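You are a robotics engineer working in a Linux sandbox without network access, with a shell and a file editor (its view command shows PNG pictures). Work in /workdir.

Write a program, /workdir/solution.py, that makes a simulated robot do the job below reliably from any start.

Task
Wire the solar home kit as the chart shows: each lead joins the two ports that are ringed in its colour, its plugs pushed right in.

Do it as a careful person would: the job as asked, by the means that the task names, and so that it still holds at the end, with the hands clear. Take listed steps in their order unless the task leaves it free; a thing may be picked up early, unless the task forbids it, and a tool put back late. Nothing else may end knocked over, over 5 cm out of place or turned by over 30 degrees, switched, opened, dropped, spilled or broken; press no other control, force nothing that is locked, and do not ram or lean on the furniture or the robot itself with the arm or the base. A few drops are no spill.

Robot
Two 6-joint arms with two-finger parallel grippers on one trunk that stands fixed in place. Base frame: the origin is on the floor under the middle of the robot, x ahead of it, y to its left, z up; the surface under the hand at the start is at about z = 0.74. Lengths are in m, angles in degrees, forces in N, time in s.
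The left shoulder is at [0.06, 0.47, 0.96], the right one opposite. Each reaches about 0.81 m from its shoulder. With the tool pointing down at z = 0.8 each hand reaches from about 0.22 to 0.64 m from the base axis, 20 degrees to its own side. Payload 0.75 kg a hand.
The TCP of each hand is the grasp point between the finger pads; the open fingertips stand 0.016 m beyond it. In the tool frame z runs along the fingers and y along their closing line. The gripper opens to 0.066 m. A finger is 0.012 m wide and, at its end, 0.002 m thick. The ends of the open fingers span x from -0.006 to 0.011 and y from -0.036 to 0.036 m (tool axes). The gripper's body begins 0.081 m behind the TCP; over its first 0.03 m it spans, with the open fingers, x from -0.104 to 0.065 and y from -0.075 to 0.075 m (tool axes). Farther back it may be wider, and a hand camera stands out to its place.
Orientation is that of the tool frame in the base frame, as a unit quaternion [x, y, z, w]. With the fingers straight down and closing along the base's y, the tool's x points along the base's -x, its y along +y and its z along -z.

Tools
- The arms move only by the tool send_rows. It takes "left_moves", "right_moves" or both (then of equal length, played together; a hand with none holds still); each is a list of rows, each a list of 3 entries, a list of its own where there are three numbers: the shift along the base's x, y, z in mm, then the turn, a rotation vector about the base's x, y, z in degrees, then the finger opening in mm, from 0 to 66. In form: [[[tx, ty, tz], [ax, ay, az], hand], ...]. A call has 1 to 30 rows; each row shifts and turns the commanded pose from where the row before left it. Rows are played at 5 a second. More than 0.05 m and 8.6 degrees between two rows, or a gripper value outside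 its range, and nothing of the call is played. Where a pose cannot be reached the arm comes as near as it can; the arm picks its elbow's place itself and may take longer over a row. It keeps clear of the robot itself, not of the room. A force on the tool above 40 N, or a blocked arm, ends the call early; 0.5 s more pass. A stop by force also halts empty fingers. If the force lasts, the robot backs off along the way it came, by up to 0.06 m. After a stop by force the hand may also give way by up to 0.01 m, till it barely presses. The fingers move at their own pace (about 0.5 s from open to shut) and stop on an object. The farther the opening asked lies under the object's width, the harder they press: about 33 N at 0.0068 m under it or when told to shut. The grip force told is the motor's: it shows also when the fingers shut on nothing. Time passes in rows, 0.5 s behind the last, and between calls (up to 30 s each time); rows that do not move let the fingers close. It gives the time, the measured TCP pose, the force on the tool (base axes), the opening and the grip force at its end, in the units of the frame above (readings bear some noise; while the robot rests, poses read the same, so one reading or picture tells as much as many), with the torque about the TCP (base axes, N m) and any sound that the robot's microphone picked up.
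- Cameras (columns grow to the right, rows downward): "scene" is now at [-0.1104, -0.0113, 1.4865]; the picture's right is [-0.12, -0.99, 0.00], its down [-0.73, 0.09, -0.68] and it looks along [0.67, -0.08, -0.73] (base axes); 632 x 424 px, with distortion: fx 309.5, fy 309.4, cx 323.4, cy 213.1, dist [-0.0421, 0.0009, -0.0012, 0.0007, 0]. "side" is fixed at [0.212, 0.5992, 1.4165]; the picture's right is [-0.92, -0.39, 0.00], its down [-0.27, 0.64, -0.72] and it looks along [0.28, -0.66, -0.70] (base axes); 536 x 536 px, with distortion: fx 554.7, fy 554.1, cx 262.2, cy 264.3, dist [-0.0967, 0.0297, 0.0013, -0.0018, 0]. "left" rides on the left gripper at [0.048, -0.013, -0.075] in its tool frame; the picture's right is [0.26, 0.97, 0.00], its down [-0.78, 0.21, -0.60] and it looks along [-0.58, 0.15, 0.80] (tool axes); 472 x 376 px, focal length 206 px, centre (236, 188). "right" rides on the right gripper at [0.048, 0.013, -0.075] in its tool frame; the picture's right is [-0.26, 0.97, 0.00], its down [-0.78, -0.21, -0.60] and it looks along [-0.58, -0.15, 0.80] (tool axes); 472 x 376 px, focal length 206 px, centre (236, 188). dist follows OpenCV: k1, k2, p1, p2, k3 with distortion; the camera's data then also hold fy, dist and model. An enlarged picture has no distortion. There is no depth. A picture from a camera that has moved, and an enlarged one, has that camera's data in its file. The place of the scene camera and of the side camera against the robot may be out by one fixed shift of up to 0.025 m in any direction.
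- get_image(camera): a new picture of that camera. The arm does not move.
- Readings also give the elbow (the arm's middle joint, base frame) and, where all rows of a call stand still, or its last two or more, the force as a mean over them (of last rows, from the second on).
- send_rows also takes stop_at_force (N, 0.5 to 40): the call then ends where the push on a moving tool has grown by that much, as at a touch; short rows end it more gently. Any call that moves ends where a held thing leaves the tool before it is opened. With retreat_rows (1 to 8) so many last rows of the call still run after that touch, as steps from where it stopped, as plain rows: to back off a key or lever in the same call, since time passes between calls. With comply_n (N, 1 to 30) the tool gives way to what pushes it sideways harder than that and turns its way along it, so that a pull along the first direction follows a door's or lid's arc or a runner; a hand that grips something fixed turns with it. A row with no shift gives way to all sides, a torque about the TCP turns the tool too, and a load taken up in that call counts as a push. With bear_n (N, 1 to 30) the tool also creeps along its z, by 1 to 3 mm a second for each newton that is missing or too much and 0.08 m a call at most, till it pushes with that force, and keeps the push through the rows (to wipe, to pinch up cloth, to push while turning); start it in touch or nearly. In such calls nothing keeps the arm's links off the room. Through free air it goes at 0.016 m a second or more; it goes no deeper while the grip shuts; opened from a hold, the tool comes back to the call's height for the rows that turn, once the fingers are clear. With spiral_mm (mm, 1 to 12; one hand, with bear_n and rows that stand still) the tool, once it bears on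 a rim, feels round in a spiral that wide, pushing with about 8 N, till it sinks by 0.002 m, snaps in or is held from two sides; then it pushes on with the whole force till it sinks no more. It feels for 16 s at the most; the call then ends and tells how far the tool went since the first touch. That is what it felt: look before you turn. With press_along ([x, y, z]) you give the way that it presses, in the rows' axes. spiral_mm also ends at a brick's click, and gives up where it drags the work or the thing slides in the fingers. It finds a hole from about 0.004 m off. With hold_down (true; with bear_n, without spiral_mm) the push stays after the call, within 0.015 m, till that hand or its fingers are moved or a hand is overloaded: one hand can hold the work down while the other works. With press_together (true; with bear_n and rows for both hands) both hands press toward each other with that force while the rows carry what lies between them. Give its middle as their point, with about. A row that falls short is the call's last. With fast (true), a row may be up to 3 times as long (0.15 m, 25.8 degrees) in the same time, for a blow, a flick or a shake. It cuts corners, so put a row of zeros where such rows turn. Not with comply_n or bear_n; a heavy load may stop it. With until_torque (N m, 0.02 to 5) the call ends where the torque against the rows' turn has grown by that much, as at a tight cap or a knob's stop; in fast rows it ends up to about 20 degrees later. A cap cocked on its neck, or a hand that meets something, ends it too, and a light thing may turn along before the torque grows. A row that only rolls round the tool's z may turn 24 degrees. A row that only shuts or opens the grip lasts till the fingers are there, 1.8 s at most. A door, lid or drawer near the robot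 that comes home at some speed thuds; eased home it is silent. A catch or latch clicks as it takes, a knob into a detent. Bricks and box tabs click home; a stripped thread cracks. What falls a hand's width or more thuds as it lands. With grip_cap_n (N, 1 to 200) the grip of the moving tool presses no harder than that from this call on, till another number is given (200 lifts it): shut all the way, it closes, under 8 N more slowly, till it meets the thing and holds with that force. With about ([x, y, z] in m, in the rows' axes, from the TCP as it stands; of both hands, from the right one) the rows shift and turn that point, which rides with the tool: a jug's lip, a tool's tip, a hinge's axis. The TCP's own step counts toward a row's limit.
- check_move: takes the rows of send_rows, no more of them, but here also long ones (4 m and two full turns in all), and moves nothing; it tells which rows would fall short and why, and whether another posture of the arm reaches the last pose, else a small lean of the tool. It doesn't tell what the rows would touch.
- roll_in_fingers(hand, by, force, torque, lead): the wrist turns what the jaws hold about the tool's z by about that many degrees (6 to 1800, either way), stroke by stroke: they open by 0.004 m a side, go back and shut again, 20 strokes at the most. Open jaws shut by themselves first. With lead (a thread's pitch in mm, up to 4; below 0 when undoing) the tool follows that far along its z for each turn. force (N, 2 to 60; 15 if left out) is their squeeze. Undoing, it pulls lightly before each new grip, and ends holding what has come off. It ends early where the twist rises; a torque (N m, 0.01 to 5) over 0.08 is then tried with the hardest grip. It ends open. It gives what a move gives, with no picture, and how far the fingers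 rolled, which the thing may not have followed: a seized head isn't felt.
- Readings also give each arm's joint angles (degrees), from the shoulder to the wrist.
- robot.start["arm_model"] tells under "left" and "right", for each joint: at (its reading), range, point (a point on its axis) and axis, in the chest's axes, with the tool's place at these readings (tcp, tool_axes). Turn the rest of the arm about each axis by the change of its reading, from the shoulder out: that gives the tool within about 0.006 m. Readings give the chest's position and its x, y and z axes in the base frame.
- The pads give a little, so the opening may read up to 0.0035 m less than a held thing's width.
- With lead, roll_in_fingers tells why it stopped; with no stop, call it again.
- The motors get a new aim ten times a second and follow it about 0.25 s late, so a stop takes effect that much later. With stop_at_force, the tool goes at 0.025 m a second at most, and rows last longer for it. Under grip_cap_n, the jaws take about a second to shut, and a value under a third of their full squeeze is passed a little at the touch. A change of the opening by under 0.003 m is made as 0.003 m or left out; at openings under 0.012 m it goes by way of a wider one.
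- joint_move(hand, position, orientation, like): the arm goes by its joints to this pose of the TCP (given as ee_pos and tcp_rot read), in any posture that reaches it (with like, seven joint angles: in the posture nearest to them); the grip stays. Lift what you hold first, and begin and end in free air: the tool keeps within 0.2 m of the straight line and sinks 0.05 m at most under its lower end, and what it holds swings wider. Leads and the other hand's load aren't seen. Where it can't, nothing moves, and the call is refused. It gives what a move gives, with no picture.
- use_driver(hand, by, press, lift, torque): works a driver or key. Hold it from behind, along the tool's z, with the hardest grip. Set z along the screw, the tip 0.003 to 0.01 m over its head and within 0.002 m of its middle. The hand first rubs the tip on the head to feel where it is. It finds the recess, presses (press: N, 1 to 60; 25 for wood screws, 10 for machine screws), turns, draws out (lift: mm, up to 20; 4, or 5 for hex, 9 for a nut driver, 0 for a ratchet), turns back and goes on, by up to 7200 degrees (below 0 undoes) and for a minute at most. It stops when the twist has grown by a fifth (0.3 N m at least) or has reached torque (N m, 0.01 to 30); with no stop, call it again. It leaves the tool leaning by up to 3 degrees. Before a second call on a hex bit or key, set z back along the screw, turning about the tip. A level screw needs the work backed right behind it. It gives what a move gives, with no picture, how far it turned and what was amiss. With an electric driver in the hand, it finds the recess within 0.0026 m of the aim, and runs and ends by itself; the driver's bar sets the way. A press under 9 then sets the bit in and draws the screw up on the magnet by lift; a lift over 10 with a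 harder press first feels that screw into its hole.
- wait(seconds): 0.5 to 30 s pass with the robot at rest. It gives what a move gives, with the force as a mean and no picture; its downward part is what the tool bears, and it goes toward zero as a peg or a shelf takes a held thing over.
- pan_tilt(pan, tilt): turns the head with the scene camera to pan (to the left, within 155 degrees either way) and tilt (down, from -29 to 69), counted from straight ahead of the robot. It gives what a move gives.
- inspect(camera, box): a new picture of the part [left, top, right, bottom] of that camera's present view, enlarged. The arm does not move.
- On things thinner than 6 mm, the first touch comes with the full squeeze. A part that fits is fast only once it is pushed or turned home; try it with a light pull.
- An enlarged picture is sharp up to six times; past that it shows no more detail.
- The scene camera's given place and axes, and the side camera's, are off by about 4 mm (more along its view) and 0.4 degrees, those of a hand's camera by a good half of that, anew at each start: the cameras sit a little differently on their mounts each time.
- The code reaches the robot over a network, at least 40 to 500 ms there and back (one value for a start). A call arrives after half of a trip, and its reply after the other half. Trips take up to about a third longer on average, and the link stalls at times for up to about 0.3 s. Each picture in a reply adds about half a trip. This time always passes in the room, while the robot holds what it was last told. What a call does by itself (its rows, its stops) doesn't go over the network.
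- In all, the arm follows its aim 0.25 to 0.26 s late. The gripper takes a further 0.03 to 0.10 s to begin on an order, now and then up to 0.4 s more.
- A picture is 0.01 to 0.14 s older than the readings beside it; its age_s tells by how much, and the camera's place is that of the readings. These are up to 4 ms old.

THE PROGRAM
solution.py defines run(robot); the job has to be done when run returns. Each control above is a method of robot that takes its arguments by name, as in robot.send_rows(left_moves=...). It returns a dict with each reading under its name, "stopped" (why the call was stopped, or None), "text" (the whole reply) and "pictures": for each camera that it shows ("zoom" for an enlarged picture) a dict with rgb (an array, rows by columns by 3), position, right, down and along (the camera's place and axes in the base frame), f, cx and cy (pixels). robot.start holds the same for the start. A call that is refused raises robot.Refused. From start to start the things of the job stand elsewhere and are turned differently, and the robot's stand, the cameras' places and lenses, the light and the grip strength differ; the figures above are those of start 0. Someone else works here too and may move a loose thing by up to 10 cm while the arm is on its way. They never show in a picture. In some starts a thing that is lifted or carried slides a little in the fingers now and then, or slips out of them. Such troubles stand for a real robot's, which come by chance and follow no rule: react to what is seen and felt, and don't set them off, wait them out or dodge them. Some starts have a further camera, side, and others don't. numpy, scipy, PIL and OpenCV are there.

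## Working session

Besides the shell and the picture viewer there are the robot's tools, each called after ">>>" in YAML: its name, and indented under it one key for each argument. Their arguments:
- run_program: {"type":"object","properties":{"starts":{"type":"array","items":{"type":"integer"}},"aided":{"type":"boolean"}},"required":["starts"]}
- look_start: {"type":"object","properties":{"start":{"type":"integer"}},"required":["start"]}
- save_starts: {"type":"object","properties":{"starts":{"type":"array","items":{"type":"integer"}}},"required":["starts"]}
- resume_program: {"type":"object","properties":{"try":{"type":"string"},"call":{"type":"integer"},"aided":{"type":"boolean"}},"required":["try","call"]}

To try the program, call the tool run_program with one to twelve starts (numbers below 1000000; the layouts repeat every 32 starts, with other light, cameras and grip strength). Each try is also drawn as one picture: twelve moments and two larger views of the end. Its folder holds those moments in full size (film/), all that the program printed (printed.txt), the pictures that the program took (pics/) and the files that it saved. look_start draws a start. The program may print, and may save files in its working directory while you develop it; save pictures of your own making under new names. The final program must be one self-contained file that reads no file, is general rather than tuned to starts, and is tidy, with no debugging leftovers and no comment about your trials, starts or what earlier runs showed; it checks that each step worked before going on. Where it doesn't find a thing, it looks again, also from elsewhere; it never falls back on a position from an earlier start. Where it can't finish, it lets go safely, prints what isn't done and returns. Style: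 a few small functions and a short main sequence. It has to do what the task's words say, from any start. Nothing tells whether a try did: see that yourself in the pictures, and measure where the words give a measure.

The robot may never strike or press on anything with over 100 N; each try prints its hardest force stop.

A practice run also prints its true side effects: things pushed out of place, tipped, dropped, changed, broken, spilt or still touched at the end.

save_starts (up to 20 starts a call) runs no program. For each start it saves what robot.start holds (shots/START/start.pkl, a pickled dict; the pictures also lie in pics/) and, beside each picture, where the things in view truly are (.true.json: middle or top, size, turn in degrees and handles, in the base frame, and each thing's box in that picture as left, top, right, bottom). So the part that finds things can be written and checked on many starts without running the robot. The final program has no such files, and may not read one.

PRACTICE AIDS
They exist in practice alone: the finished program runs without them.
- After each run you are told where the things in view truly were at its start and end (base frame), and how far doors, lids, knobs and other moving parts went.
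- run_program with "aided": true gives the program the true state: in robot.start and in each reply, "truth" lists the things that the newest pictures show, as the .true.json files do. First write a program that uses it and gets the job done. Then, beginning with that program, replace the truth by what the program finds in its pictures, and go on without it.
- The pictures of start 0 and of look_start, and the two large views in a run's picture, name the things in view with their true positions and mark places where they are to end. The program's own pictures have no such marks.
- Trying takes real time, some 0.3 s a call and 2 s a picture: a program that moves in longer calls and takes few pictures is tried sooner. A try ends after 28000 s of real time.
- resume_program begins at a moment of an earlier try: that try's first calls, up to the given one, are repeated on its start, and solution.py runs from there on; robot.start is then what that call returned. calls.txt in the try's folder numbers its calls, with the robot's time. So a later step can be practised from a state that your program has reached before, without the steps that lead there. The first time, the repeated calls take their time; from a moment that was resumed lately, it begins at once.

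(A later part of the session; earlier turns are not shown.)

>>> run_program:
  starts: [524,525,526,527,528,529,530,531,532,533]

```text
start 524: the program ran to its end; ended at 772 s after 675 calls; force stops 0; side effects: none; picture: runs/044_start524/film.png
truly, at the start (base frame, m): yellow test lead middle [0.382, 0.073, 0.743]; yellow plug middle [0.366, 0.242, 0.746], turned 7.0 degrees; yellow plug middle [0.389, -0.097, 0.746], turned 178.0 degrees; red test lead middle [0.293, -0.03, 0.743]; red plug middle [0.302, 0.14, 0.746], turned -3.0 degrees; red plug middle [0.282, -0.201, 0.746], turned 177.0 degrees; blue test lead middle [0.411, 0.004, 0.743]; blue plug middle [0.416, 0.175, 0.746], turned -4.0 degrees; blue plug middle [0.4, -0.166, 0.746], turned 172.0 degrees; green test lead middle [0.365, -0.086, 0.743]; green plug middle [0.363, 0.085, 0.746], turned 0.0 degrees; green plug middle [0.365, -0.257, 0.746], turned -180.0 degrees; white test lead middle [0.464, 0.058, 0.743]; white plug middle [0.465, 0.228, 0.746], turned 0.0 degrees; white plug middle [0.463, -0.113, 0.746], turned 180.0 degrees; wiring chart middle [0.666, 0.012, 0.904], turned -90.0 degrees
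truly, at the end (base frame, m): yellow test lead middle [0.384, 0.162, 0.756]; yellow plug middle [0.43, 0.284, 0.772], turned -55.0 degrees; yellow plug middle [0.488, 0.084, 0.772], turned -90.0 degrees; red test lead middle [0.394, 0.106, 0.755]; red plug middle [0.481, 0.171, 0.771], turned -83.0 degrees; red plug middle [0.488, 0.05, 0.771], turned -90.0 degrees; blue test lead middle [0.397, -0.039, 0.757]; blue plug middle [0.488, 0.018, 0.772], turned -90.0 degrees; blue plug middle [0.483, -0.116, 0.772], turned -96.0 degrees; green test lead middle [0.393, -0.09, 0.76]; green plug middle [0.488, -0.015, 0.772], turned -90.0 degrees; green plug middle [0.465, -0.191, 0.773], turned -110.0 degrees; white test lead middle [0.384, -0.128, 0.755]; white plug middle [0.487, -0.049, 0.771], turned -90.0 degrees; white plug middle [0.425, -0.257, 0.772], turned -128.0 degrees; lantern cell middle [0.301, -0.581, 0.756], turned -90.0 degrees

start 525: the program ran to its end; ended at 833 s after 645 calls; force stops 0; side effects: none; picture: runs/044_start525/film.png
truly, at the start (base frame, m): yellow test lead middle [0.473, 0.168, 0.743]; yellow plug middle [0.462, 0.337, 0.746], turned 0.0 degrees; yellow plug middle [0.453, 0.003, 0.746], turned 157.0 degrees; red test lead middle [0.392, 0.16, 0.743]; red plug middle [0.39, 0.329, 0.746], turned -8.0 degrees; red plug middle [0.393, -0.008, 0.746], turned 170.0 degrees; blue test lead middle [0.467, 0.066, 0.743]; blue plug middle [0.429, 0.231, 0.746], turned 19.0 degrees; blue plug middle [0.474, -0.104, 0.746], turned -178.0 degrees; green test lead middle [0.373, 0.069, 0.744]; green plug middle [0.403, 0.236, 0.746], turned -7.0 degrees; green plug middle [0.352, -0.1, 0.746], turned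 178.0 degrees; white test lead middle [0.498, 0.133, 0.743]; white plug middle [0.497, 0.303, 0.746], turned 0.0 degrees; white plug middle [0.497, -0.038, 0.746], turned -180.0 degrees; wiring chart middle [0.742, 0.059, 0.904], turned -88.0 degrees
truly, at the end (base frame, m): yellow test lead middle [0.435, 0.26, 0.761]; yellow plug middle [0.48, 0.385, 0.772], turned 124.0 degrees; yellow plug middle [0.537, 0.184, 0.772], turned 90.0 degrees; red test lead middle [0.444, 0.207, 0.757]; red plug middle [0.53, 0.271, 0.772], turned -82.0 degrees; red plug middle [0.538, 0.151, 0.772], turned -90.0 degrees; blue test lead middle [0.452, 0.077, 0.76]; blue plug middle [0.538, 0.118, 0.772], turned -91.0 degrees; blue plug middle [0.532, -0.015, 0.772], turned -100.0 degrees; green test lead middle [0.443, 0.012, 0.759]; green plug middle [0.537, 0.085, 0.772], turned -92.0 degrees; green plug middle [0.516, -0.09, 0.772], turned -110.0 degrees; white test lead middle [0.441, -0.021, 0.756]; white plug middle [0.537, 0.052, 0.772], turned -90.0 degrees; white plug middle [0.476, -0.156, 0.772], turned -128.0 degrees; dimmer board middle [0.365, -0.556, 0.777], turned -90.0 degrees
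truly, parts that move: white flat box right front ear turns from 90 (shut) to 0 (open) degrees: -0 at the start, -0 to -0 on the way, -0 at the end

start 526: the program ran to its end; ended at 1178 s after 823 calls; force stops 0; side effects: none; picture: runs/044_start526/film.png
truly, at the start (base frame, m): yellow test lead middle [0.325, -0.038, 0.743]; yellow plug middle [0.308, 0.132, 0.746], turned 5.0 degrees; yellow plug middle [0.341, -0.208, 0.746], turned -175.0 degrees; red test lead middle [0.253, -0.026, 0.744]; red plug middle [0.24, 0.144, 0.746], turned 4.0 degrees; red plug middle [0.267, -0.197, 0.746], turned -170.0 degrees; blue test lead middle [0.369, -0.122, 0.743]; blue plug middle [0.367, 0.049, 0.746], turned 0.0 degrees; blue plug middle [0.369, -0.292, 0.746], turned -180.0 degrees; green test lead middle [0.284, -0.202, 0.743]; green plug middle [0.236, -0.039, 0.746], turned 6.0 degrees; green plug middle [0.337, -0.365, 0.746], turned -164.0 degrees; white test lead middle [0.383, -0.049, 0.743]; white plug middle [0.381, 0.122, 0.746], turned 0.0 degrees; white plug middle [0.383, -0.219, 0.746], turned -180.0 degrees; wiring chart middle [0.62, -0.202, 0.904], turned -90.0 degrees
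truly, at the end (base frame, m): yellow test lead middle [0.334, 0.061, 0.756]; yellow plug middle [0.38, 0.184, 0.771], turned -55.0 degrees; yellow plug middle [0.438, -0.016, 0.772], turned -90.0 degrees; red test lead middle [0.345, 0.007, 0.757]; red plug middle [0.431, 0.071, 0.771], turned -82.0 degrees; red plug middle [0.438, -0.05, 0.772], turned -90.0 degrees; blue test lead middle [0.348, -0.138, 0.757]; blue plug middle [0.438, -0.082, 0.772], turned -90.0 degrees; blue plug middle [0.433, -0.216, 0.772], turned -95.0 degrees; green test lead middle [0.345, -0.183, 0.759]; green plug middle [0.438, -0.115, 0.772], turned -90.0 degrees; green plug middle [0.416, -0.29, 0.772], turned -113.0 degrees; white test lead middle [0.334, -0.229, 0.756]; white plug middle [0.437, -0.149, 0.772], turned -90.0 degrees; white plug middle [0.375, -0.357, 0.772], turned -128.0 degrees; lantern cell middle [0.251, -0.681, 0.756], turned -90.0 degrees
truly, parts that move: white flat box right front ear turns from 90 (shut) to 0 (open) degrees: -0 at the start, -0 to -0 on the way, -0 at the end
the white plug does not line up with its port
something holds the left hand back
the fingers have not closed on the green plug alone

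start 527: the program ran to its end; ended at 848 s after 739 calls; force stops 0; side effects: none; picture: runs/044_start527/film.png
truly, at the start (base frame, m): yellow test lead middle [0.394, 0.139, 0.743]; yellow plug middle [0.399, 0.309, 0.746], turned -6.0 degrees; yellow plug middle [0.415, -0.03, 0.746], turned -167.0 degrees; red test lead middle [0.297, 0.078, 0.743]; red plug middle [0.302, 0.249, 0.746], turned -2.0 degrees; red plug middle [0.292, -0.093, 0.746], turned 178.0 degrees; blue test lead middle [0.423, 0.048, 0.743]; blue plug middle [0.419, 0.218, 0.746], turned 1.0 degrees; blue plug middle [0.427, -0.123, 0.746], turned -179.0 degrees; green test lead middle [0.365, 0.026, 0.743]; green plug middle [0.347, 0.195, 0.746], turned 6.0 degrees; green plug middle [0.383, -0.144, 0.746], turned -174.0 degrees; white test lead middle [0.458, 0.103, 0.743]; white plug middle [0.454, 0.273, 0.746], turned 1.0 degrees; white plug middle [0.461, -0.068, 0.746], turned -179.0 degrees; wiring chart middle [0.676, 0.04, 0.904], turned -86.0 degrees
truly, at the end (base frame, m): yellow test lead middle [0.384, 0.211, 0.756]; yellow plug middle [0.43, 0.334, 0.772], turned -55.0 degrees; yellow plug middle [0.488, 0.134, 0.772], turned -90.0 degrees; red test lead middle [0.394, 0.156, 0.757]; red plug middle [0.48, 0.221, 0.771], turned -83.0 degrees; red plug middle [0.487, 0.101, 0.772], turned -90.0 degrees; blue test lead middle [0.397, 0.011, 0.756]; blue plug middle [0.488, 0.068, 0.772], turned -90.0 degrees; blue plug middle [0.482, -0.066, 0.772], turned -96.0 degrees; green test lead middle [0.393, -0.04, 0.759]; green plug middle [0.488, 0.035, 0.772], turned -90.0 degrees; green plug middle [0.465, -0.141, 0.772], turned -110.0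 degrees; white test lead middle [0.385, -0.078, 0.756]; white plug middle [0.488, 0.001, 0.772], turned -90.0 degrees; white plug middle [0.426, -0.207, 0.772], turned -128.0 degrees; lantern cell middle [0.302, -0.53, 0.756], turned -90.0 degrees
the white plug does not line up with its port

start 528: the program ran to its end; ended at 953 s after 779 calls; force stops 0; side effects: none; picture: runs/044_start528/film.png
truly, at the start (base frame, m): yellow test lead middle [0.436, 0.111, 0.744]; yellow plug middle [0.41, 0.271, 0.746], turned -13.0 degrees; yellow plug middle [0.47, -0.042, 0.746], turned 165.0 degrees; red test lead middle [0.304, 0.042, 0.743]; red plug middle [0.292, 0.212, 0.746], turned 5.0 degrees; red plug middle [0.313, -0.128, 0.746], turned -176.0 degrees; blue test lead middle [0.386, 0.077, 0.743]; blue plug middle [0.363, 0.246, 0.746], turned 7.0 degrees; blue plug middle [0.407, -0.093, 0.746], turned -173.0 degrees; green test lead middle [0.331, -0.047, 0.743]; green plug middle [0.291, 0.119, 0.746], turned 13.0 degrees; green plug middle [0.37, -0.214, 0.746], turned -167.0 degrees; white test lead middle [0.449, 0.033, 0.743]; white plug middle [0.447, 0.203, 0.746], turned 2.0 degrees; white plug middle [0.447, -0.138, 0.746], turned -180.0 degrees; wiring chart middle [0.668, 0.062, 0.904], turned -89.0 degrees
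truly, at the end (base frame, m): yellow test lead middle [0.385, 0.16, 0.757]; yellow plug middle [0.43, 0.284, 0.772], turned -56.0 degrees; yellow plug middle [0.487, 0.084, 0.772], turned -90.0 degrees; red test lead middle [0.395, 0.106, 0.757]; red plug middle [0.481, 0.171, 0.772], turned -82.0 degrees; red plug middle [0.488, 0.051, 0.772], turned -91.0 degrees; blue test lead middle [0.405, -0.023, 0.759]; blue plug middle [0.488, 0.018, 0.772], turned -91.0 degrees; blue plug middle [0.483, -0.116, 0.772], turned -97.0 degrees; green test lead middle [0.394, -0.087, 0.76]; green plug middle [0.488, -0.015, 0.772], turned -90.0 degrees; green plug middle [0.465, -0.191, 0.772], turned -110.0 degrees; white test lead middle [0.39, -0.118, 0.758]; white plug middle [0.487, -0.047, 0.772], turned -94.0 degrees; white plug middle [0.425, -0.257, 0.771], turned -128.0 degrees; lantern cell middle [0.301, -0.581, 0.756], turned -90.0 degrees
truly, parts that move: white flat box right front ear turns from 90 (shut) to 0 (open) degrees: -0 at the start, -0 to -0 on the way, -0 at the end
the fingers have not closed on the white cord alone

start 529: the program ran to its end; ended at 868 s after 658 calls; force stops 0; side effects: none; picture: runs/044_start529/film.png
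truly, at the start (base frame, m): yellow test lead middle [0.393, 0.067, 0.743]; yellow plug middle [0.402, 0.238, 0.746], turned -3.0 degrees; yellow plug middle [0.382, -0.103, 0.746], turned 177.0 degrees; red test lead middle [0.313, 0.082, 0.743]; red plug middle [0.296, 0.252, 0.746], turned 5.0 degrees; red plug middle [0.328, -0.088, 0.746], turned -175.0 degrees; blue test lead middle [0.415, -0.044, 0.743]; blue plug middle [0.429, 0.126, 0.746], turned -5.0 degrees; blue plug middle [0.4, -0.214, 0.746], turned 175.0 degrees; green test lead middle [0.374, -0.108, 0.743]; green plug middle [0.364, 0.063, 0.746], turned 3.0 degrees; green plug middle [0.383, -0.278, 0.746], turned -177.0 degrees; white test lead middle [0.454, 0.032, 0.743]; white plug middle [0.448, 0.202, 0.746], turned 2.0 degrees; white plug middle [0.459, -0.139, 0.746], turned -178.0 degrees; wiring chart middle [0.678, 0.011, 0.904], turned -85.0 degrees
truly, at the end (base frame, m): yellow test lead middle [0.394, 0.17, 0.76]; yellow plug middle [0.43, 0.284, 0.772], turned -55.0 degrees; yellow plug middle [0.488, 0.084, 0.772], turned -90.0 degrees; red test lead middle [0.394, 0.106, 0.758]; red plug middle [0.481, 0.17, 0.772], turned -82.0 degrees; red plug middle [0.488, 0.05, 0.772], turned -90.0 degrees; blue test lead middle [0.397, -0.043, 0.757]; blue plug middle [0.488, 0.018, 0.772], turned -90.0 degrees; blue plug middle [0.483, -0.116, 0.772], turned -96.0 degrees; green test lead middle [0.393, -0.09, 0.759]; green plug middle [0.488, -0.016, 0.772], turned -90.0 degrees; green plug middle [0.466, -0.191, 0.772], turned -110.0 degrees; white test lead middle [0.384, -0.128, 0.756]; white plug middle [0.487, -0.049, 0.772], turned -90.0 degrees; white plug middle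 [0.426, -0.256, 0.772], turned -128.0 degrees; lantern cell middle [0.301, -0.581, 0.756], turned -90.0 degrees
truly, parts that move: white flat box right front ear turns from 90 (shut) to 0 (open) degrees: -0 at the start, -0 to -0 on the way, -0 at the end

start 530: the program ran to its end; ended at 802 s after 664 calls; force stops 0; side effects: none; picture: runs/044_start530/film.png
truly, at the start (base frame, m): yellow test lead middle [0.372, -0.045, 0.743]; yellow plug middle [0.371, 0.125, 0.746], turned 1.0 degrees; yellow plug middle [0.373, -0.215, 0.746], turned -180.0 degrees; red test lead middle [0.293, 0.002, 0.743]; red plug middle [0.291, 0.173, 0.746], turned 0.0 degrees; red plug middle [0.293, -0.168, 0.746], turned -180.0 degrees; blue test lead middle [0.411, -0.117, 0.743]; blue plug middle [0.414, 0.054, 0.746], turned -1.0 degrees; blue plug middle [0.406, -0.288, 0.746], turned 179.0 degrees; green test lead middle [0.385, -0.207, 0.743]; green plug middle [0.351, -0.04, 0.746], turned 18.0 degrees; green plug middle [0.404, -0.376, 0.746], turned -172.0 degrees; white test lead middle [0.439, -0.048, 0.743]; white plug middle [0.435, 0.122, 0.746], turned 1.0 degrees; white plug middle [0.441, -0.219, 0.746], turned -179.0 degrees; wiring chart middle [0.682, -0.136, 0.904], turned -90.0 degrees
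truly, at the end (base frame, m): yellow test lead middle [0.384, 0.061, 0.755]; yellow plug middle [0.43, 0.184, 0.772], turned -55.0 degrees; yellow plug middle [0.488, -0.017, 0.772], turned -90.0 degrees; red test lead middle [0.395, 0.005, 0.757]; red plug middle [0.481, 0.071, 0.772], turned -82.0 degrees; red plug middle [0.488, -0.05, 0.772], turned -90.0 degrees; blue test lead middle [0.397, -0.141, 0.757]; blue plug middle [0.488, -0.082, 0.772], turned -90.0 degrees; blue plug middle [0.483, -0.216, 0.772], turned -95.0 degrees; green test lead middle [0.393, -0.191, 0.76]; green plug middle [0.488, -0.116, 0.772], turned -90.0 degrees; green plug middle [0.465, -0.291, 0.773], turned -109.0 degrees; white test lead middle [0.387, -0.224, 0.757]; white plug middle [0.487, -0.149, 0.772], turned -90.0 degrees; white plug middle [0.425, -0.357, 0.772], turned -128.0 degrees; lantern cell middle [0.301, -0.681, 0.756], turned -90.0 degrees
truly, parts that move: white flat box right front ear turns from 90 (shut) to 0 (open) degrees: -0 at the start, -0 to -0 on the way, -0 at the end
something holds the left hand back

start 531: the program ran to its end; ended at 868 s after 628 calls; force stops 0; side effects: none; picture: runs/044_start531/film.png
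truly, at the start (base frame, m): yellow test lead middle [0.321, -0.008, 0.743]; yellow plug middle [0.308, 0.162, 0.746], turned 7.0 degrees; yellow plug middle [0.334, -0.179, 0.746], turned -168.0 degrees; red test lead middle [0.258, 0.015, 0.743]; red plug middle [0.274, 0.185, 0.746], turned -6.0 degrees; red plug middle [0.241, -0.155, 0.746], turned 174.0 degrees; blue test lead middle [0.357, -0.144, 0.744]; blue plug middle [0.361, 0.025, 0.746], turned 2.0 degrees; blue plug middle [0.343, -0.314, 0.746], turned 177.0 degrees; green test lead middle [0.349, -0.146, 0.743]; green plug middle [0.297, 0.016, 0.746], turned 20.0 degrees; green plug middle [0.382, -0.314, 0.746], turned -172.0 degrees; white test lead middle [0.389, -0.049, 0.743]; white plug middle [0.386, 0.121, 0.746], turned 1.0 degrees; white plug middle [0.392, -0.22, 0.746], turned -179.0 degrees; wiring chart middle [0.633, -0.09, 0.904], turned -87.0 degrees
truly, at the end (base frame, m): yellow test lead middle [0.362, 0.088, 0.754]; yellow plug middle [0.38, 0.184, 0.772], turned -55.0 degrees; yellow plug middle [0.438, -0.016, 0.772], turned -140.0 degrees; red test lead middle [0.345, 0.005, 0.757]; red plug middle [0.431, 0.071, 0.772], turned -82.0 degrees; red plug middle [0.438, -0.05, 0.772], turned -90.0 degrees; blue test lead middle [0.347, -0.144, 0.757]; blue plug middle [0.438, -0.083, 0.772], turned -90.0 degrees; blue plug middle [0.433, -0.216, 0.772], turned -97.0 degrees; green test lead middle [0.343, -0.19, 0.758]; green plug middle [0.438, -0.116, 0.772], turned -90.0 degrees; green plug middle [0.415, -0.291, 0.772], turned -110.0 degrees; white test lead middle [0.34, -0.231, 0.757]; white plug middle [0.437, -0.149, 0.773], turned -90.0 degrees; white plug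 middle [0.375, -0.357, 0.772], turned -128.0 degrees; lantern cell middle [0.251, -0.681, 0.756], turned -90.0 degrees
truly, parts that move: white flat box right side turns from 90 (shut) to 0 (open) degrees: 0 at the start, 0 to 0 on the way, 0 at the end; white flat box right front ear turns from 90 (shut) to 0 (open) degrees: -0 at the start, -0 to -0 on the way, -0 at the end
the fingers have not closed on the yellow plug alone

start 532: the program ran to its end; ended at 929 s after 657 calls; force stops 0; side effects: none; picture: runs/044_start532/film.png
truly, at the start (base frame, m): yellow test lead middle [0.444, -0.036, 0.743]; yellow plug middle [0.446, 0.135, 0.746], turned -1.0 degrees; yellow plug middle [0.441, -0.207, 0.746], turned 179.0 degrees; red test lead middle [0.342, -0.098, 0.743]; red plug middle [0.339, 0.073, 0.746], turned 1.0 degrees; red plug middle [0.343, -0.269, 0.746], turned -179.0 degrees; blue test lead middle [0.481, -0.136, 0.743]; blue plug middle [0.48, 0.035, 0.746], turned 0.0 degrees; blue plug middle [0.481, -0.306, 0.746], turned -180.0 degrees; green test lead middle [0.399, -0.079, 0.743]; green plug middle [0.403, 0.092, 0.746], turned -2.0 degrees; green plug middle [0.394, -0.249, 0.746], turned 178.0 degrees; white test lead middle [0.503, -0.047, 0.743]; white plug middle [0.508, 0.123, 0.746], turned -2.0 degrees; white plug middle [0.497, -0.218, 0.746], turned 178.0 degrees; wiring chart middle [0.726, -0.06, 0.904], turned -93.0 degrees
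truly, at the end (base frame, m): yellow test lead middle [0.434, 0.062, 0.755]; yellow plug middle [0.48, 0.184, 0.771], turned -55.0 degrees; yellow plug middle [0.538, -0.016, 0.772], turned -92.0 degrees; red test lead middle [0.444, 0.006, 0.756]; red plug middle [0.531, 0.071, 0.771], turned -83.0 degrees; red plug middle [0.538, -0.05, 0.771], turned -90.0 degrees; blue test lead middle [0.447, -0.141, 0.756]; blue plug middle [0.538, -0.083, 0.772], turned -90.0 degrees; blue plug middle [0.533, -0.216, 0.772], turned -96.0 degrees; green test lead middle [0.443, -0.19, 0.759]; green plug middle [0.538, -0.115, 0.771], turned -90.0 degrees; green plug middle [0.515, -0.29, 0.773], turned -110.0 degrees; white test lead middle [0.435, -0.227, 0.756]; white plug middle [0.537, -0.149, 0.772], turned -90.0 degrees; white plug middle [0.475, -0.357, 0.772], turned -128.0 degrees; lantern cell middle [0.351, -0.681, 0.756], turned -90.0 degrees
truly, parts that move: white flat box right front ear turns from 90 (shut) to 0 (open) degrees: -0 at the start, -0 to -0 on the way, -0 at the end

start 533: the program ran to its end; ended at 800 s after 712 calls; force stops 0; side effects: none; picture: runs/044_start533/film.png
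truly, at the start (base frame, m): yellow test lead middle [0.429, -0.054, 0.743]; yellow plug middle [0.429, 0.117, 0.746], turned 0.0 degrees; yellow plug middle [0.428, -0.225, 0.746], turned 180.0 degrees; red test lead middle [0.376, -0.111, 0.743]; red plug middle [0.373, 0.06, 0.746], turned 1.0 degrees; red plug middle [0.377, -0.282, 0.746], turned -179.0 degrees; blue test lead middle [0.477, -0.128, 0.743]; blue plug middle [0.469, 0.043, 0.746], turned 2.0 degrees; blue plug middle [0.484, -0.299, 0.746], turned -178.0 degrees; green test lead middle [0.406, -0.149, 0.743]; green plug middle [0.405, 0.021, 0.746], turned 0.0 degrees; green plug middle [0.406, -0.32, 0.746], turned -180.0 degrees; white test lead middle [0.49, -0.038, 0.743]; white plug middle [0.479, 0.132, 0.746], turned 3.0 degrees; white plug middle [0.5, -0.208, 0.746], turned -177.0 degrees; wiring chart middle [0.739, -0.099, 0.904], turned -89.0 degrees
truly, at the end (base frame, m): yellow test lead middle [0.433, 0.067, 0.757]; yellow plug middle [0.48, 0.184, 0.772], turned -55.0 degrees; yellow plug middle [0.537, -0.016, 0.773], turned -90.0 degrees; red test lead middle [0.445, 0.005, 0.757]; red plug middle [0.531, 0.071, 0.772], turned -82.0 degrees; red plug middle [0.538, -0.05, 0.771], turned -90.0 degrees; blue test lead middle [0.447, -0.14, 0.756]; blue plug middle [0.538, -0.082, 0.772], turned -90.0 degrees; blue plug middle [0.532, -0.216, 0.771], turned -96.0 degrees; green test lead middle [0.443, -0.19, 0.76]; green plug middle [0.537, -0.116, 0.772], turned -90.0 degrees; green plug middle [0.515, -0.29, 0.773], turned -110.0 degrees; white test lead middle [0.434, -0.228, 0.756]; white plug middle [0.538, -0.149, 0.772], turned -90.0 degrees; white plug middle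 [0.475, -0.357, 0.772], turned -128.0 degrees; lantern cell middle [0.351, -0.681, 0.756], turned -90.0 degrees
truly, parts that move: white flat box right front ear turns from 90 (shut) to 0 (open) degrees: -0 at the start, -0 to -0 on the way, -0 at the end
```

>>> run_program:
  starts: [534,535,536,537,538,539,540,541,542,543]

```text
start 534: the program ran to its end; ended at 910 s after 826 calls; force stops 0; side effects: none; picture: runs/045_start534/film.png
truly, at the start (base frame, m): yellow test lead middle [0.378, 0.109, 0.743]; yellow plug middle [0.376, 0.279, 0.746], turned 1.0 degrees; yellow plug middle [0.379, -0.062, 0.746], turned -179.0 degrees; red test lead middle [0.317, 0.074, 0.743]; red plug middle [0.325, 0.245, 0.746], turned -3.0 degrees; red plug middle [0.308, -0.096, 0.746], turned 177.0 degrees; blue test lead middle [0.418, 0.038, 0.743]; blue plug middle [0.417, 0.208, 0.746], turned 0.0 degrees; blue plug middle [0.417, -0.133, 0.746], turned -180.0 degrees; green test lead middle [0.362, 0.028, 0.743]; green plug middle [0.368, 0.198, 0.746], turned -2.0 degrees; green plug middle [0.355, -0.143, 0.746], turned 178.0 degrees; white test lead middle [0.448, 0.083, 0.743]; white plug middle [0.447, 0.253, 0.746], turned 0.0 degrees; white plug middle [0.447, -0.088, 0.746], turned -180.0 degrees; wiring chart middle [0.682, 0.099, 0.904], turned -85.0 degrees
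truly, at the end (base frame, m): yellow test lead middle [0.383, 0.212, 0.756]; yellow plug middle [0.43, 0.334, 0.772], turned -55.0 degrees; yellow plug middle [0.487, 0.134, 0.772], turned -90.0 degrees; red test lead middle [0.395, 0.155, 0.756]; red plug middle [0.481, 0.221, 0.772], turned -82.0 degrees; red plug middle [0.488, 0.101, 0.771], turned -90.0 degrees; blue test lead middle [0.399, 0.014, 0.755]; blue plug middle [0.488, 0.068, 0.772], turned -90.0 degrees; blue plug middle [0.483, -0.066, 0.772], turned -96.0 degrees; green test lead middle [0.394, -0.039, 0.759]; green plug middle [0.488, 0.035, 0.772], turned -90.0 degrees; green plug middle [0.466, -0.141, 0.772], turned -110.0 degrees; white test lead middle [0.385, -0.077, 0.756]; white plug middle [0.487, 0.002, 0.772], turned -90.0 degrees; white plug middle [0.425, -0.207, 0.772], turned -128.0 degrees; lantern cell middle [0.301, -0.531, 0.756], turned -90.0 degrees
something keeps the fingers off the plug

start 535: the program ran to its end; ended at 767 s after 603 calls; force stops 0; side effects: none; picture: runs/045_start535/film.png
truly, at the start (base frame, m): yellow test lead middle [0.324, -0.013, 0.743]; yellow plug middle [0.324, 0.158, 0.746], turned 0.0 degrees; yellow plug middle [0.323, -0.184, 0.746], turned 180.0 degrees; red test lead middle [0.255, -0.05, 0.743]; red plug middle [0.237, 0.12, 0.746], turned 6.0 degrees; red plug middle [0.272, -0.22, 0.746], turned -174.0 degrees; blue test lead middle [0.366, -0.128, 0.743]; blue plug middle [0.369, 0.042, 0.746], turned -1.0 degrees; blue plug middle [0.362, -0.299, 0.746], turned 179.0 degrees; green test lead middle [0.295, -0.179, 0.743]; green plug middle [0.291, -0.009, 0.746], turned 1.0 degrees; green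 plug middle [0.297, -0.35, 0.746], turned -179.0 degrees; white test lead middle [0.404, -0.075, 0.743]; white plug middle [0.403, 0.096, 0.746], turned 0.0 degrees; white plug middle [0.403, -0.245, 0.746], turned 180.0 degrees; wiring chart middle [0.645, -0.09, 0.904], turned -91.0 degrees
truly, at the end (base frame, m): yellow test lead middle [0.334, 0.061, 0.755]; yellow plug middle [0.38, 0.184, 0.771], turned -55.0 degrees; yellow plug middle [0.438, -0.017, 0.772], turned -90.0 degrees; red test lead middle [0.344, 0.005, 0.758]; red plug middle [0.431, 0.071, 0.772], turned -82.0 degrees; red plug middle [0.437, -0.05, 0.773], turned -89.0 degrees; blue test lead middle [0.347, -0.14, 0.757]; blue plug middle [0.438, -0.083, 0.772], turned -90.0 degrees; blue plug middle [0.433, -0.216, 0.772], turned -96.0 degrees; green test lead middle [0.343, -0.19, 0.759]; green plug middle [0.438, -0.116, 0.772], turned -90.0 degrees; green plug middle [0.415, -0.291, 0.773], turned -110.0 degrees; white test lead middle [0.338, -0.229, 0.756]; white plug middle [0.438, -0.149, 0.772], turned -90.0 degrees; white plug middle [0.375, -0.357, 0.772], turned -128.0 degrees; lantern cell middle [0.251, -0.681, 0.756], turned -90.0 degrees
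truly, parts that move: white flat box right front ear turns from 90 (shut) to 0 (open) degrees: -0 at the start, -0 to -0 on the way, -0 at the end

start 536: the program ran to its end; ended at 1139 s after 817 calls; force stops 2, the hardest at 40 N; side effects: none; picture: runs/045_start536/film.png
truly, at the start (base frame, m): yellow test lead middle [0.334, -0.041, 0.743]; yellow plug middle [0.315, 0.129, 0.746], turned 3.0 degrees; yellow plug middle [0.369, -0.208, 0.746], turned -165.0 degrees; red test lead middle [0.41, 0.025, 0.744]; red plug middle [0.353, 0.183, 0.746], turned 12.0 degrees; red plug middle [0.423, -0.134, 0.746], turned 157.0 degrees; blue test lead middle [0.379, -0.139, 0.743]; blue plug middle [0.365, 0.031, 0.746], turned 6.0 degrees; blue plug middle [0.385, -0.309, 0.746], turned -179.0 degrees; green test lead middle [0.323, -0.122, 0.743]; green plug middle [0.301, 0.047, 0.746], turned 7.0 degrees; green plug middle [0.344, -0.291, 0.746], turned -175.0 degrees; white test lead middle [0.402, -0.044, 0.743]; white plug middle [0.406, 0.121, 0.746], turned 10.0 degrees; white plug middle [0.401, -0.211, 0.746], turned -166.0 degrees; wiring chart middle [0.633, -0.047, 0.904], turned -90.0 degrees
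truly, at the end (base frame, m): yellow test lead middle [0.333, 0.062, 0.758]; yellow plug middle [0.38, 0.184, 0.772], turned -55.0 degrees; yellow plug middle [0.438, -0.016, 0.772], turned -90.0 degrees; red test lead middle [0.355, 0.025, 0.763]; red plug middle [0.431, 0.071, 0.772], turned -176.0 degrees; red plug middle [0.438, -0.05, 0.772], turned -87.0 degrees; blue test lead middle [0.347, -0.14, 0.757]; blue plug middle [0.438, -0.083, 0.773], turned -90.0 degrees; blue plug middle [0.433, -0.216, 0.772], turned -96.0 degrees; green test lead middle [0.344, -0.188, 0.759]; green plug middle [0.438, -0.115, 0.772], turned -90.0 degrees; green plug middle [0.416, -0.291, 0.772], turned -110.0 degrees; white test lead middle [0.339, -0.222, 0.755]; white plug middle [0.437, -0.148, 0.772], turned -91.0 degrees; white plug middle [0.375, -0.357, 0.772], turned -128.0 degrees; lantern cell middle [0.251, -0.681, 0.756], turned -90.0 degrees
truly, parts that move: white flat box right front ear turns from 90 (shut) to 0 (open) degrees: -0 at the start, -0 to -0 on the way, -0 at the end
stopped in row 5 (right hand): the force on the tool passed its limit at 40 N (the readings are from after the stop); the commanded pose is now the measured one
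stopped in row 6 (right hand): the force on the tool passed its limit at 40 N (the readings are from after the stop); the commanded pose is now the measured one
something keeps the fingers off the plug

start 537: the program ran to its end; ended at 1017 s after 789 calls; force stops 0; side effects: none; picture: runs/045_start537/film.png
truly, at the start (base frame, m): yellow test lead middle [0.379, 0.013, 0.743]; yellow plug middle [0.377, 0.183, 0.746], turned 1.0 degrees; yellow plug middle [0.381, -0.158, 0.746], turned -179.0 degrees; red test lead middle [0.445, 0.112, 0.743]; red plug middle [0.404, 0.276, 0.746], turned 10.0 degrees; red plug middle [0.471, -0.05, 0.746], turned 169.0 degrees; blue test lead middle [0.414, -0.091, 0.743]; blue plug middle [0.423, 0.079, 0.746], turned -3.0 degrees; blue plug middle [0.403, -0.262, 0.746], turned 177.0 degrees; green test lead middle [0.326, -0.069, 0.743]; green plug middle [0.346, 0.1, 0.746], turned -7.0 degrees; green plug middle [0.305, -0.239, 0.746], turned 173.0 degrees; white test lead middle [0.468, -0.017, 0.744]; white plug middle [0.457, 0.148, 0.746], turned 21.0 degrees; white plug middle [0.455, -0.187, 0.746], turned -179.0 degrees; wiring chart middle [0.678, -0.022, 0.904], turned -87.0 degrees
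truly, at the end (base frame, m): yellow test lead middle [0.384, 0.111, 0.756]; yellow plug middle [0.43, 0.234, 0.771], turned -55.0 degrees; yellow plug middle [0.488, 0.034, 0.772], turned -90.0 degrees; red test lead middle [0.394, 0.056, 0.757]; red plug middle [0.481, 0.12, 0.772], turned -82.0 degrees; red plug middle [0.487, 0.0, 0.772], turned -90.0 degrees; blue test lead middle [0.397, -0.089, 0.757]; blue plug middle [0.488, -0.032, 0.772], turned -92.0 degrees; blue plug middle [0.483, -0.166, 0.772], turned -96.0 degrees; green test lead middle [0.393, -0.139, 0.759]; green plug middle [0.488, -0.065, 0.772], turned -90.0 degrees; green plug middle [0.466, -0.241, 0.772], turned -110.0 degrees; white test lead middle [0.392, -0.171, 0.758]; white plug middle [0.487, -0.099, 0.772], turned -90.0 degrees; white plug middle [0.425, -0.307, 0.772], turned -128.0 degrees; lantern cell middle [0.301, -0.631, 0.756], turned -90.0 degrees
truly, parts that move: white flat box right front ear turns from 90 (shut) to 0 (open) degrees: -0 at the start, -0 to -0 on the way, -0 at the end
the fingers have not closed on the red cord alone

start 538: the program ran to its end; ended at 873 s after 756 calls; force stops 0; side effects: none; picture: runs/045_start538/film.png
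truly, at the start (base frame, m): yellow test lead middle [0.398, 0.061, 0.743]; yellow plug middle [0.399, 0.231, 0.746], turned 0.0 degrees; yellow plug middle [0.398, -0.11, 0.746], turned 179.0 degrees; red test lead middle [0.324, 0.084, 0.743]; red plug middle [0.289, 0.251, 0.746], turned 8.0 degrees; red plug middle [0.383, -0.075, 0.749], turned -151.0 degrees; blue test lead middle [0.462, -0.034, 0.743]; blue plug middle [0.471, 0.135, 0.746], turned 1.0 degrees; blue plug middle [0.445, -0.203, 0.746], turned 172.0 degrees; green test lead middle [0.337, -0.087, 0.743]; green plug middle [0.3, 0.08, 0.746], turned 12.0 degrees; green plug middle [0.373, -0.254, 0.746], turned -168.0 degrees; white test lead middle [0.452, 0.033, 0.744]; white plug middle [0.447, 0.203, 0.746], turned 1.0 degrees; white plug middle [0.446, -0.137, 0.748], turned 175.0 degrees; wiring chart middle [0.672, 0.026, 0.904], turned -84.0 degrees
truly, at the end (base frame, m): yellow test lead middle [0.383, 0.164, 0.756]; yellow plug middle [0.43, 0.285, 0.772], turned -55.0 degrees; yellow plug middle [0.488, 0.084, 0.772], turned -90.0 degrees; red test lead middle [0.395, 0.107, 0.756]; red plug middle [0.481, 0.171, 0.772], turned -82.0 degrees; red plug middle [0.488, 0.051, 0.772], turned -90.0 degrees; blue test lead middle [0.439, -0.032, 0.76]; blue plug middle [0.488, 0.018, 0.773], turned -90.0 degrees; blue plug middle [0.483, -0.116, 0.772], turned -96.0 degrees; green test lead middle [0.394, -0.089, 0.758]; green plug middle [0.488, -0.015, 0.772], turned -90.0 degrees; green plug middle [0.466, -0.19, 0.772], turned -110.0 degrees; white test lead middle [0.384, -0.129, 0.757]; white plug middle [0.488, -0.049, 0.772], turned -90.0 degrees; white plug middle [0.426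, -0.257, 0.772], turned -128.0 degrees; lantern cell middle [0.302, -0.58, 0.756], turned -90.0 degrees

start 539: the program ran to its end; ended at 745 s after 610 calls; force stops 0; side effects: none; picture: runs/045_start539/film.png
truly, at the start (base frame, m): yellow test lead middle [0.445, -0.041, 0.743]; yellow plug middle [0.462, 0.129, 0.746], turned -6.0 degrees; yellow plug middle [0.427, -0.211, 0.746], turned 174.0 degrees; red test lead middle [0.37, 0.022, 0.743]; red plug middle [0.389, 0.192, 0.746], turned -6.0 degrees; red plug middle [0.351, -0.148, 0.746], turned 174.0 degrees; blue test lead middle [0.469, -0.108, 0.743]; blue plug middle [0.469, 0.063, 0.746], turned -1.0 degrees; blue plug middle [0.466, -0.278, 0.746], turned 179.0 degrees; green test lead middle [0.377, -0.161, 0.743]; green plug middle [0.405, 0.007, 0.746], turned -10.0 degrees; green plug middle [0.348, -0.329, 0.746], turned 170.0 degrees; white test lead middle [0.512, -0.047, 0.743]; white plug middle [0.519, 0.123, 0.746], turned -3.0 degrees; white plug middle [0.504, -0.218, 0.746], turned 177.0 degrees; wiring chart middle [0.743, -0.05, 0.904], turned -92.0 degrees
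truly, at the end (base frame, m): yellow test lead middle [0.433, 0.062, 0.757]; yellow plug middle [0.48, 0.184, 0.772], turned -55.0 degrees; yellow plug middle [0.538, -0.017, 0.772], turned -90.0 degrees; red test lead middle [0.444, 0.005, 0.757]; red plug middle [0.53, 0.07, 0.773], turned -82.0 degrees; red plug middle [0.537, -0.05, 0.772], turned -90.0 degrees; blue test lead middle [0.447, -0.141, 0.757]; blue plug middle [0.538, -0.083, 0.772], turned -90.0 degrees; blue plug middle [0.532, -0.216, 0.773], turned -96.0 degrees; green test lead middle [0.443, -0.19, 0.759]; green plug middle [0.538, -0.115, 0.772], turned -90.0 degrees; green plug middle [0.515, -0.291, 0.772], turned -110.0 degrees; white test lead middle [0.449, -0.222, 0.758]; white plug middle [0.537, -0.149, 0.773], turned -90.0 degrees; white plug middle [0.475, -0.357, 0.772], turned -128.0 degrees; lantern cell middle [0.351, -0.681, 0.756], turned -90.0 degrees
truly, parts that move: white flat box right front ear turns from 90 (shut) to 0 (open) degrees: -0 at the start, -0 to -0 on the way, -0 at the end
stopped in row 4 (right hand): the held thing left the tool; the commanded pose is now the measured one

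start 540: the program ran to its end; ended at 950 s after 786 calls; force stops 0; side effects: none; picture: runs/045_start540/film.png
truly, at the start (base frame, m): yellow test lead middle [0.39, 0.128, 0.743]; yellow plug middle [0.395, 0.299, 0.746], turned -2.0 degrees; yellow plug middle [0.383, -0.043, 0.746], turned 178.0 degrees; red test lead middle [0.315, 0.071, 0.743]; red plug middle [0.3, 0.241, 0.746], turned 5.0 degrees; red plug middle [0.328, -0.1, 0.746], turned -175.0 degrees; blue test lead middle [0.411, -0.028, 0.743]; blue plug middle [0.414, 0.143, 0.746], turned -1.0 degrees; blue plug middle [0.393, -0.197, 0.746], turned 168.0 degrees; green test lead middle [0.433, -0.124, 0.744]; green plug middle [0.468, 0.043, 0.746], turned -10.0 degrees; green plug middle [0.393, -0.29, 0.746], turned 166.0 degrees; white test lead middle [0.455, 0.028, 0.743]; white plug middle [0.452, 0.198, 0.746], turned 1.0 degrees; white plug middle [0.457, -0.143, 0.746], turned 179.0 degrees; wiring chart middle [0.667, -0.025, 0.904], turned -95.0 degrees
truly, at the end (base frame, m): yellow test lead middle [0.384, 0.162, 0.756]; yellow plug middle [0.43, 0.284, 0.772], turned -55.0 degrees; yellow plug middle [0.488, 0.084, 0.772], turned -90.0 degrees; red test lead middle [0.394, 0.106, 0.757]; red plug middle [0.481, 0.171, 0.772], turned -82.0 degrees; red plug middle [0.487, 0.05, 0.772], turned -90.0 degrees; blue test lead middle [0.397, -0.042, 0.758]; blue plug middle [0.488, 0.018, 0.772], turned -91.0 degrees; blue plug middle [0.483, -0.116, 0.772], turned -96.0 degrees; green test lead middle [0.394, -0.092, 0.756]; green plug middle [0.488, -0.016, 0.772], turned -89.0 degrees; green plug middle [0.465, -0.191, 0.772], turned -110.0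 degrees; white test lead middle [0.384, -0.129, 0.757]; white plug middle [0.487, -0.049, 0.772], turned -90.0 degrees; white plug middle [0.425, -0.257, 0.772], turned -128.0 degrees; lantern cell middle [0.301, -0.581, 0.756], turned -90.0 degrees
the white plug does not go in

start 541: the program ran to its end; ended at 1032 s after 745 calls; force stops 0; side effects: none; picture: runs/045_start541/film.png
truly, at the start (base frame, m): yellow test lead middle [0.386, 0.062, 0.743]; yellow plug middle [0.387, 0.233, 0.746], turned 0.0 degrees; yellow plug middle [0.384, -0.108, 0.746], turned 180.0 degrees; red test lead middle [0.326, 0.115, 0.743]; red plug middle [0.321, 0.286, 0.746], turned 0.0 degrees; red plug middle [0.335, -0.055, 0.746], turned -176.0 degrees; blue test lead middle [0.417, 0.003, 0.743]; blue plug middle [0.416, 0.174, 0.746], turned 0.0 degrees; blue plug middle [0.417, -0.167, 0.746], turned -180.0 degrees; green test lead middle [0.323, -0.065, 0.743]; green plug middle [0.355, 0.103, 0.746], turned -11.0 degrees; green plug middle [0.289, -0.232, 0.746], turned 169.0 degrees; white test lead middle [0.459, 0.008, 0.743]; white plug middle [0.463, 0.178, 0.746], turned -2.0 degrees; white plug middle [0.453, -0.163, 0.746], turned 178.0 degrees; wiring chart middle [0.684, 0.047, 0.904], turned -90.0 degrees
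truly, at the end (base frame, m): yellow test lead middle [0.383, 0.164, 0.755]; yellow plug middle [0.43, 0.284, 0.771], turned -55.0 degrees; yellow plug middle [0.488, 0.084, 0.772], turned -90.0 degrees; red test lead middle [0.395, 0.106, 0.756]; red plug middle [0.481, 0.171, 0.772], turned -82.0 degrees; red plug middle [0.488, 0.051, 0.772], turned -90.0 degrees; blue test lead middle [0.397, -0.049, 0.758]; blue plug middle [0.488, 0.018, 0.772], turned -90.0 degrees; blue plug middle [0.482, -0.116, 0.772], turned -96.0 degrees; green test lead middle [0.401, -0.076, 0.758]; green plug middle [0.488, -0.016, 0.772], turned -90.0 degrees; green plug middle [0.465, -0.19, 0.772], turned -110.0 degrees; white test lead middle [0.384, -0.129, 0.756]; white plug middle [0.487, -0.049, 0.772], turned -90.0 degrees; white plug middle [0.426, -0.257, 0.772], turned -128.0 degrees; lantern cell middle [0.301, -0.581, 0.756], turned -90.0 degrees
truly, parts that move: white flat box right front ear turns from 90 (shut) to 0 (open) degrees: -0 at the start, -0 to -0 on the way, -0 at the end

start 542: the program ran to its end; ended at 785 s after 711 calls; force stops 0; side effects: none; picture: runs/045_start542/film.png
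truly, at the start (base frame, m): yellow test lead middle [0.385, 0.157, 0.743]; yellow plug middle [0.388, 0.328, 0.746], turned -1.0 degrees; yellow plug middle [0.381, -0.013, 0.746], turned 179.0 degrees; red test lead middle [0.293, 0.158, 0.743]; red plug middle [0.293, 0.329, 0.746], turned 0.0 degrees; red plug middle [0.292, -0.013, 0.746], turned 180.0 degrees; blue test lead middle [0.405, 0.028, 0.743]; blue plug middle [0.416, 0.198, 0.746], turned -4.0 degrees; blue plug middle [0.392, -0.142, 0.746], turned 176.0 degrees; green test lead middle [0.348, -0.027, 0.743]; green plug middle [0.355, 0.144, 0.746], turned -3.0 degrees; green plug middle [0.339, -0.197, 0.746], turned 177.0 degrees; white test lead middle [0.466, 0.099, 0.743]; white plug middle [0.465, 0.269, 0.746], turned 0.0 degrees; white plug middle [0.467, -0.072, 0.746], turned -180.0 degrees; wiring chart middle [0.686, 0.109, 0.904], turned -88.0 degrees
truly, at the end (base frame, m): yellow test lead middle [0.384, 0.212, 0.756]; yellow plug middle [0.43, 0.335, 0.772], turned -55.0 degrees; yellow plug middle [0.488, 0.134, 0.771], turned -90.0 degrees; red test lead middle [0.394, 0.156, 0.756]; red plug middle [0.48, 0.221, 0.771], turned -82.0 degrees; red plug middle [0.488, 0.101, 0.772], turned -90.0 degrees; blue test lead middle [0.398, 0.012, 0.756]; blue plug middle [0.488, 0.068, 0.772], turned -90.0 degrees; blue plug middle [0.483, -0.065, 0.772], turned -97.0 degrees; green test lead middle [0.393, -0.04, 0.759]; green plug middle [0.488, 0.035, 0.772], turned -91.0 degrees; green plug middle [0.466, -0.14, 0.772], turned -110.0 degrees; white test lead middle [0.384, -0.079, 0.756]; white plug middle [0.487, 0.002, 0.772], turned -90.0 degrees; white plug middle [0.426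, -0.207, 0.772], turned -128.0 degrees; lantern cell middle [0.302, -0.53, 0.756], turned -90.0 degrees
something holds the right hand back
the white plug does not line up with its port

start 543: the program ran to its end; ended at 1319 s after 1043 calls; force stops 1, the hardest at 40 N; side effects: none; picture: runs/045_start543/film.png
truly, at the start (base frame, m): yellow test lead middle [0.401, 0.07, 0.743]; yellow plug middle [0.422, 0.239, 0.746], turned -7.0 degrees; yellow plug middle [0.379, -0.099, 0.746], turned 173.0 degrees; red test lead middle [0.321, 0.129, 0.743]; red plug middle [0.31, 0.299, 0.746], turned 3.0 degrees; red plug middle [0.33, -0.041, 0.746], turned -177.0 degrees; blue test lead middle [0.412, -0.052, 0.743]; blue plug middle [0.425, 0.119, 0.746], turned -5.0 degrees; blue plug middle [0.398, -0.222, 0.746], turned 176.0 degrees; green test lead middle [0.357, -0.014, 0.743]; green plug middle [0.353, 0.156, 0.746], turned 1.0 degrees; green plug middle [0.36, -0.185, 0.746], turned -179.0 degrees; white test lead middle [0.46, 0.029, 0.743]; white plug middle [0.468, 0.199, 0.746], turned -3.0 degrees; white plug middle [0.451, -0.142, 0.746], turned 177.0 degrees; wiring chart middle [0.692, 0.06, 0.904], turned -92.0 degrees
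truly, at the end (base frame, m): yellow test lead middle [0.385, 0.162, 0.754]; yellow plug middle [0.43, 0.284, 0.772], turned -55.0 degrees; yellow plug middle [0.488, 0.083, 0.772], turned -90.0 degrees; red test lead middle [0.4, 0.127, 0.759]; red plug middle [0.481, 0.171, 0.772], turned -83.0 degrees; red plug middle [0.488, 0.051, 0.772], turned -91.0 degrees; blue test lead middle [0.424, -0.066, 0.758]; blue plug middle [0.488, 0.018, 0.773], turned -90.0 degrees; blue plug middle [0.483, -0.116, 0.772], turned -96.0 degrees; green test lead middle [0.422, -0.06, 0.755]; green plug middle [0.488, -0.016, 0.772], turned -90.0 degrees; green plug middle [0.465, -0.189, 0.772], turned -113.0 degrees; white test lead middle [0.335, 0.255, 0.747]; white plug middle [0.305, 0.421, 0.746], turned 0.0 degrees; white plug middle [0.334, 0.091, 0.748], turned 168.0 degrees; lantern cell middle [0.301, -0.581, 0.756], turned -90.0 degrees
truly, parts that move: white flat box right front ear turns from 90 (shut) to 0 (open) degrees: -0 at the start, -0 to -0 on the way, -0 at the end
something holds the right hand back
stopped in row 5 (right hand): the force on the tool passed its limit at 40 N (the readings are from after the stop); the commanded pose is now the measured one
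the fingers have not closed on the white plug alone
the white plug does not go in
Not done: the left white port has no plug right in.
Not done: the right white port has no plug right in.
```

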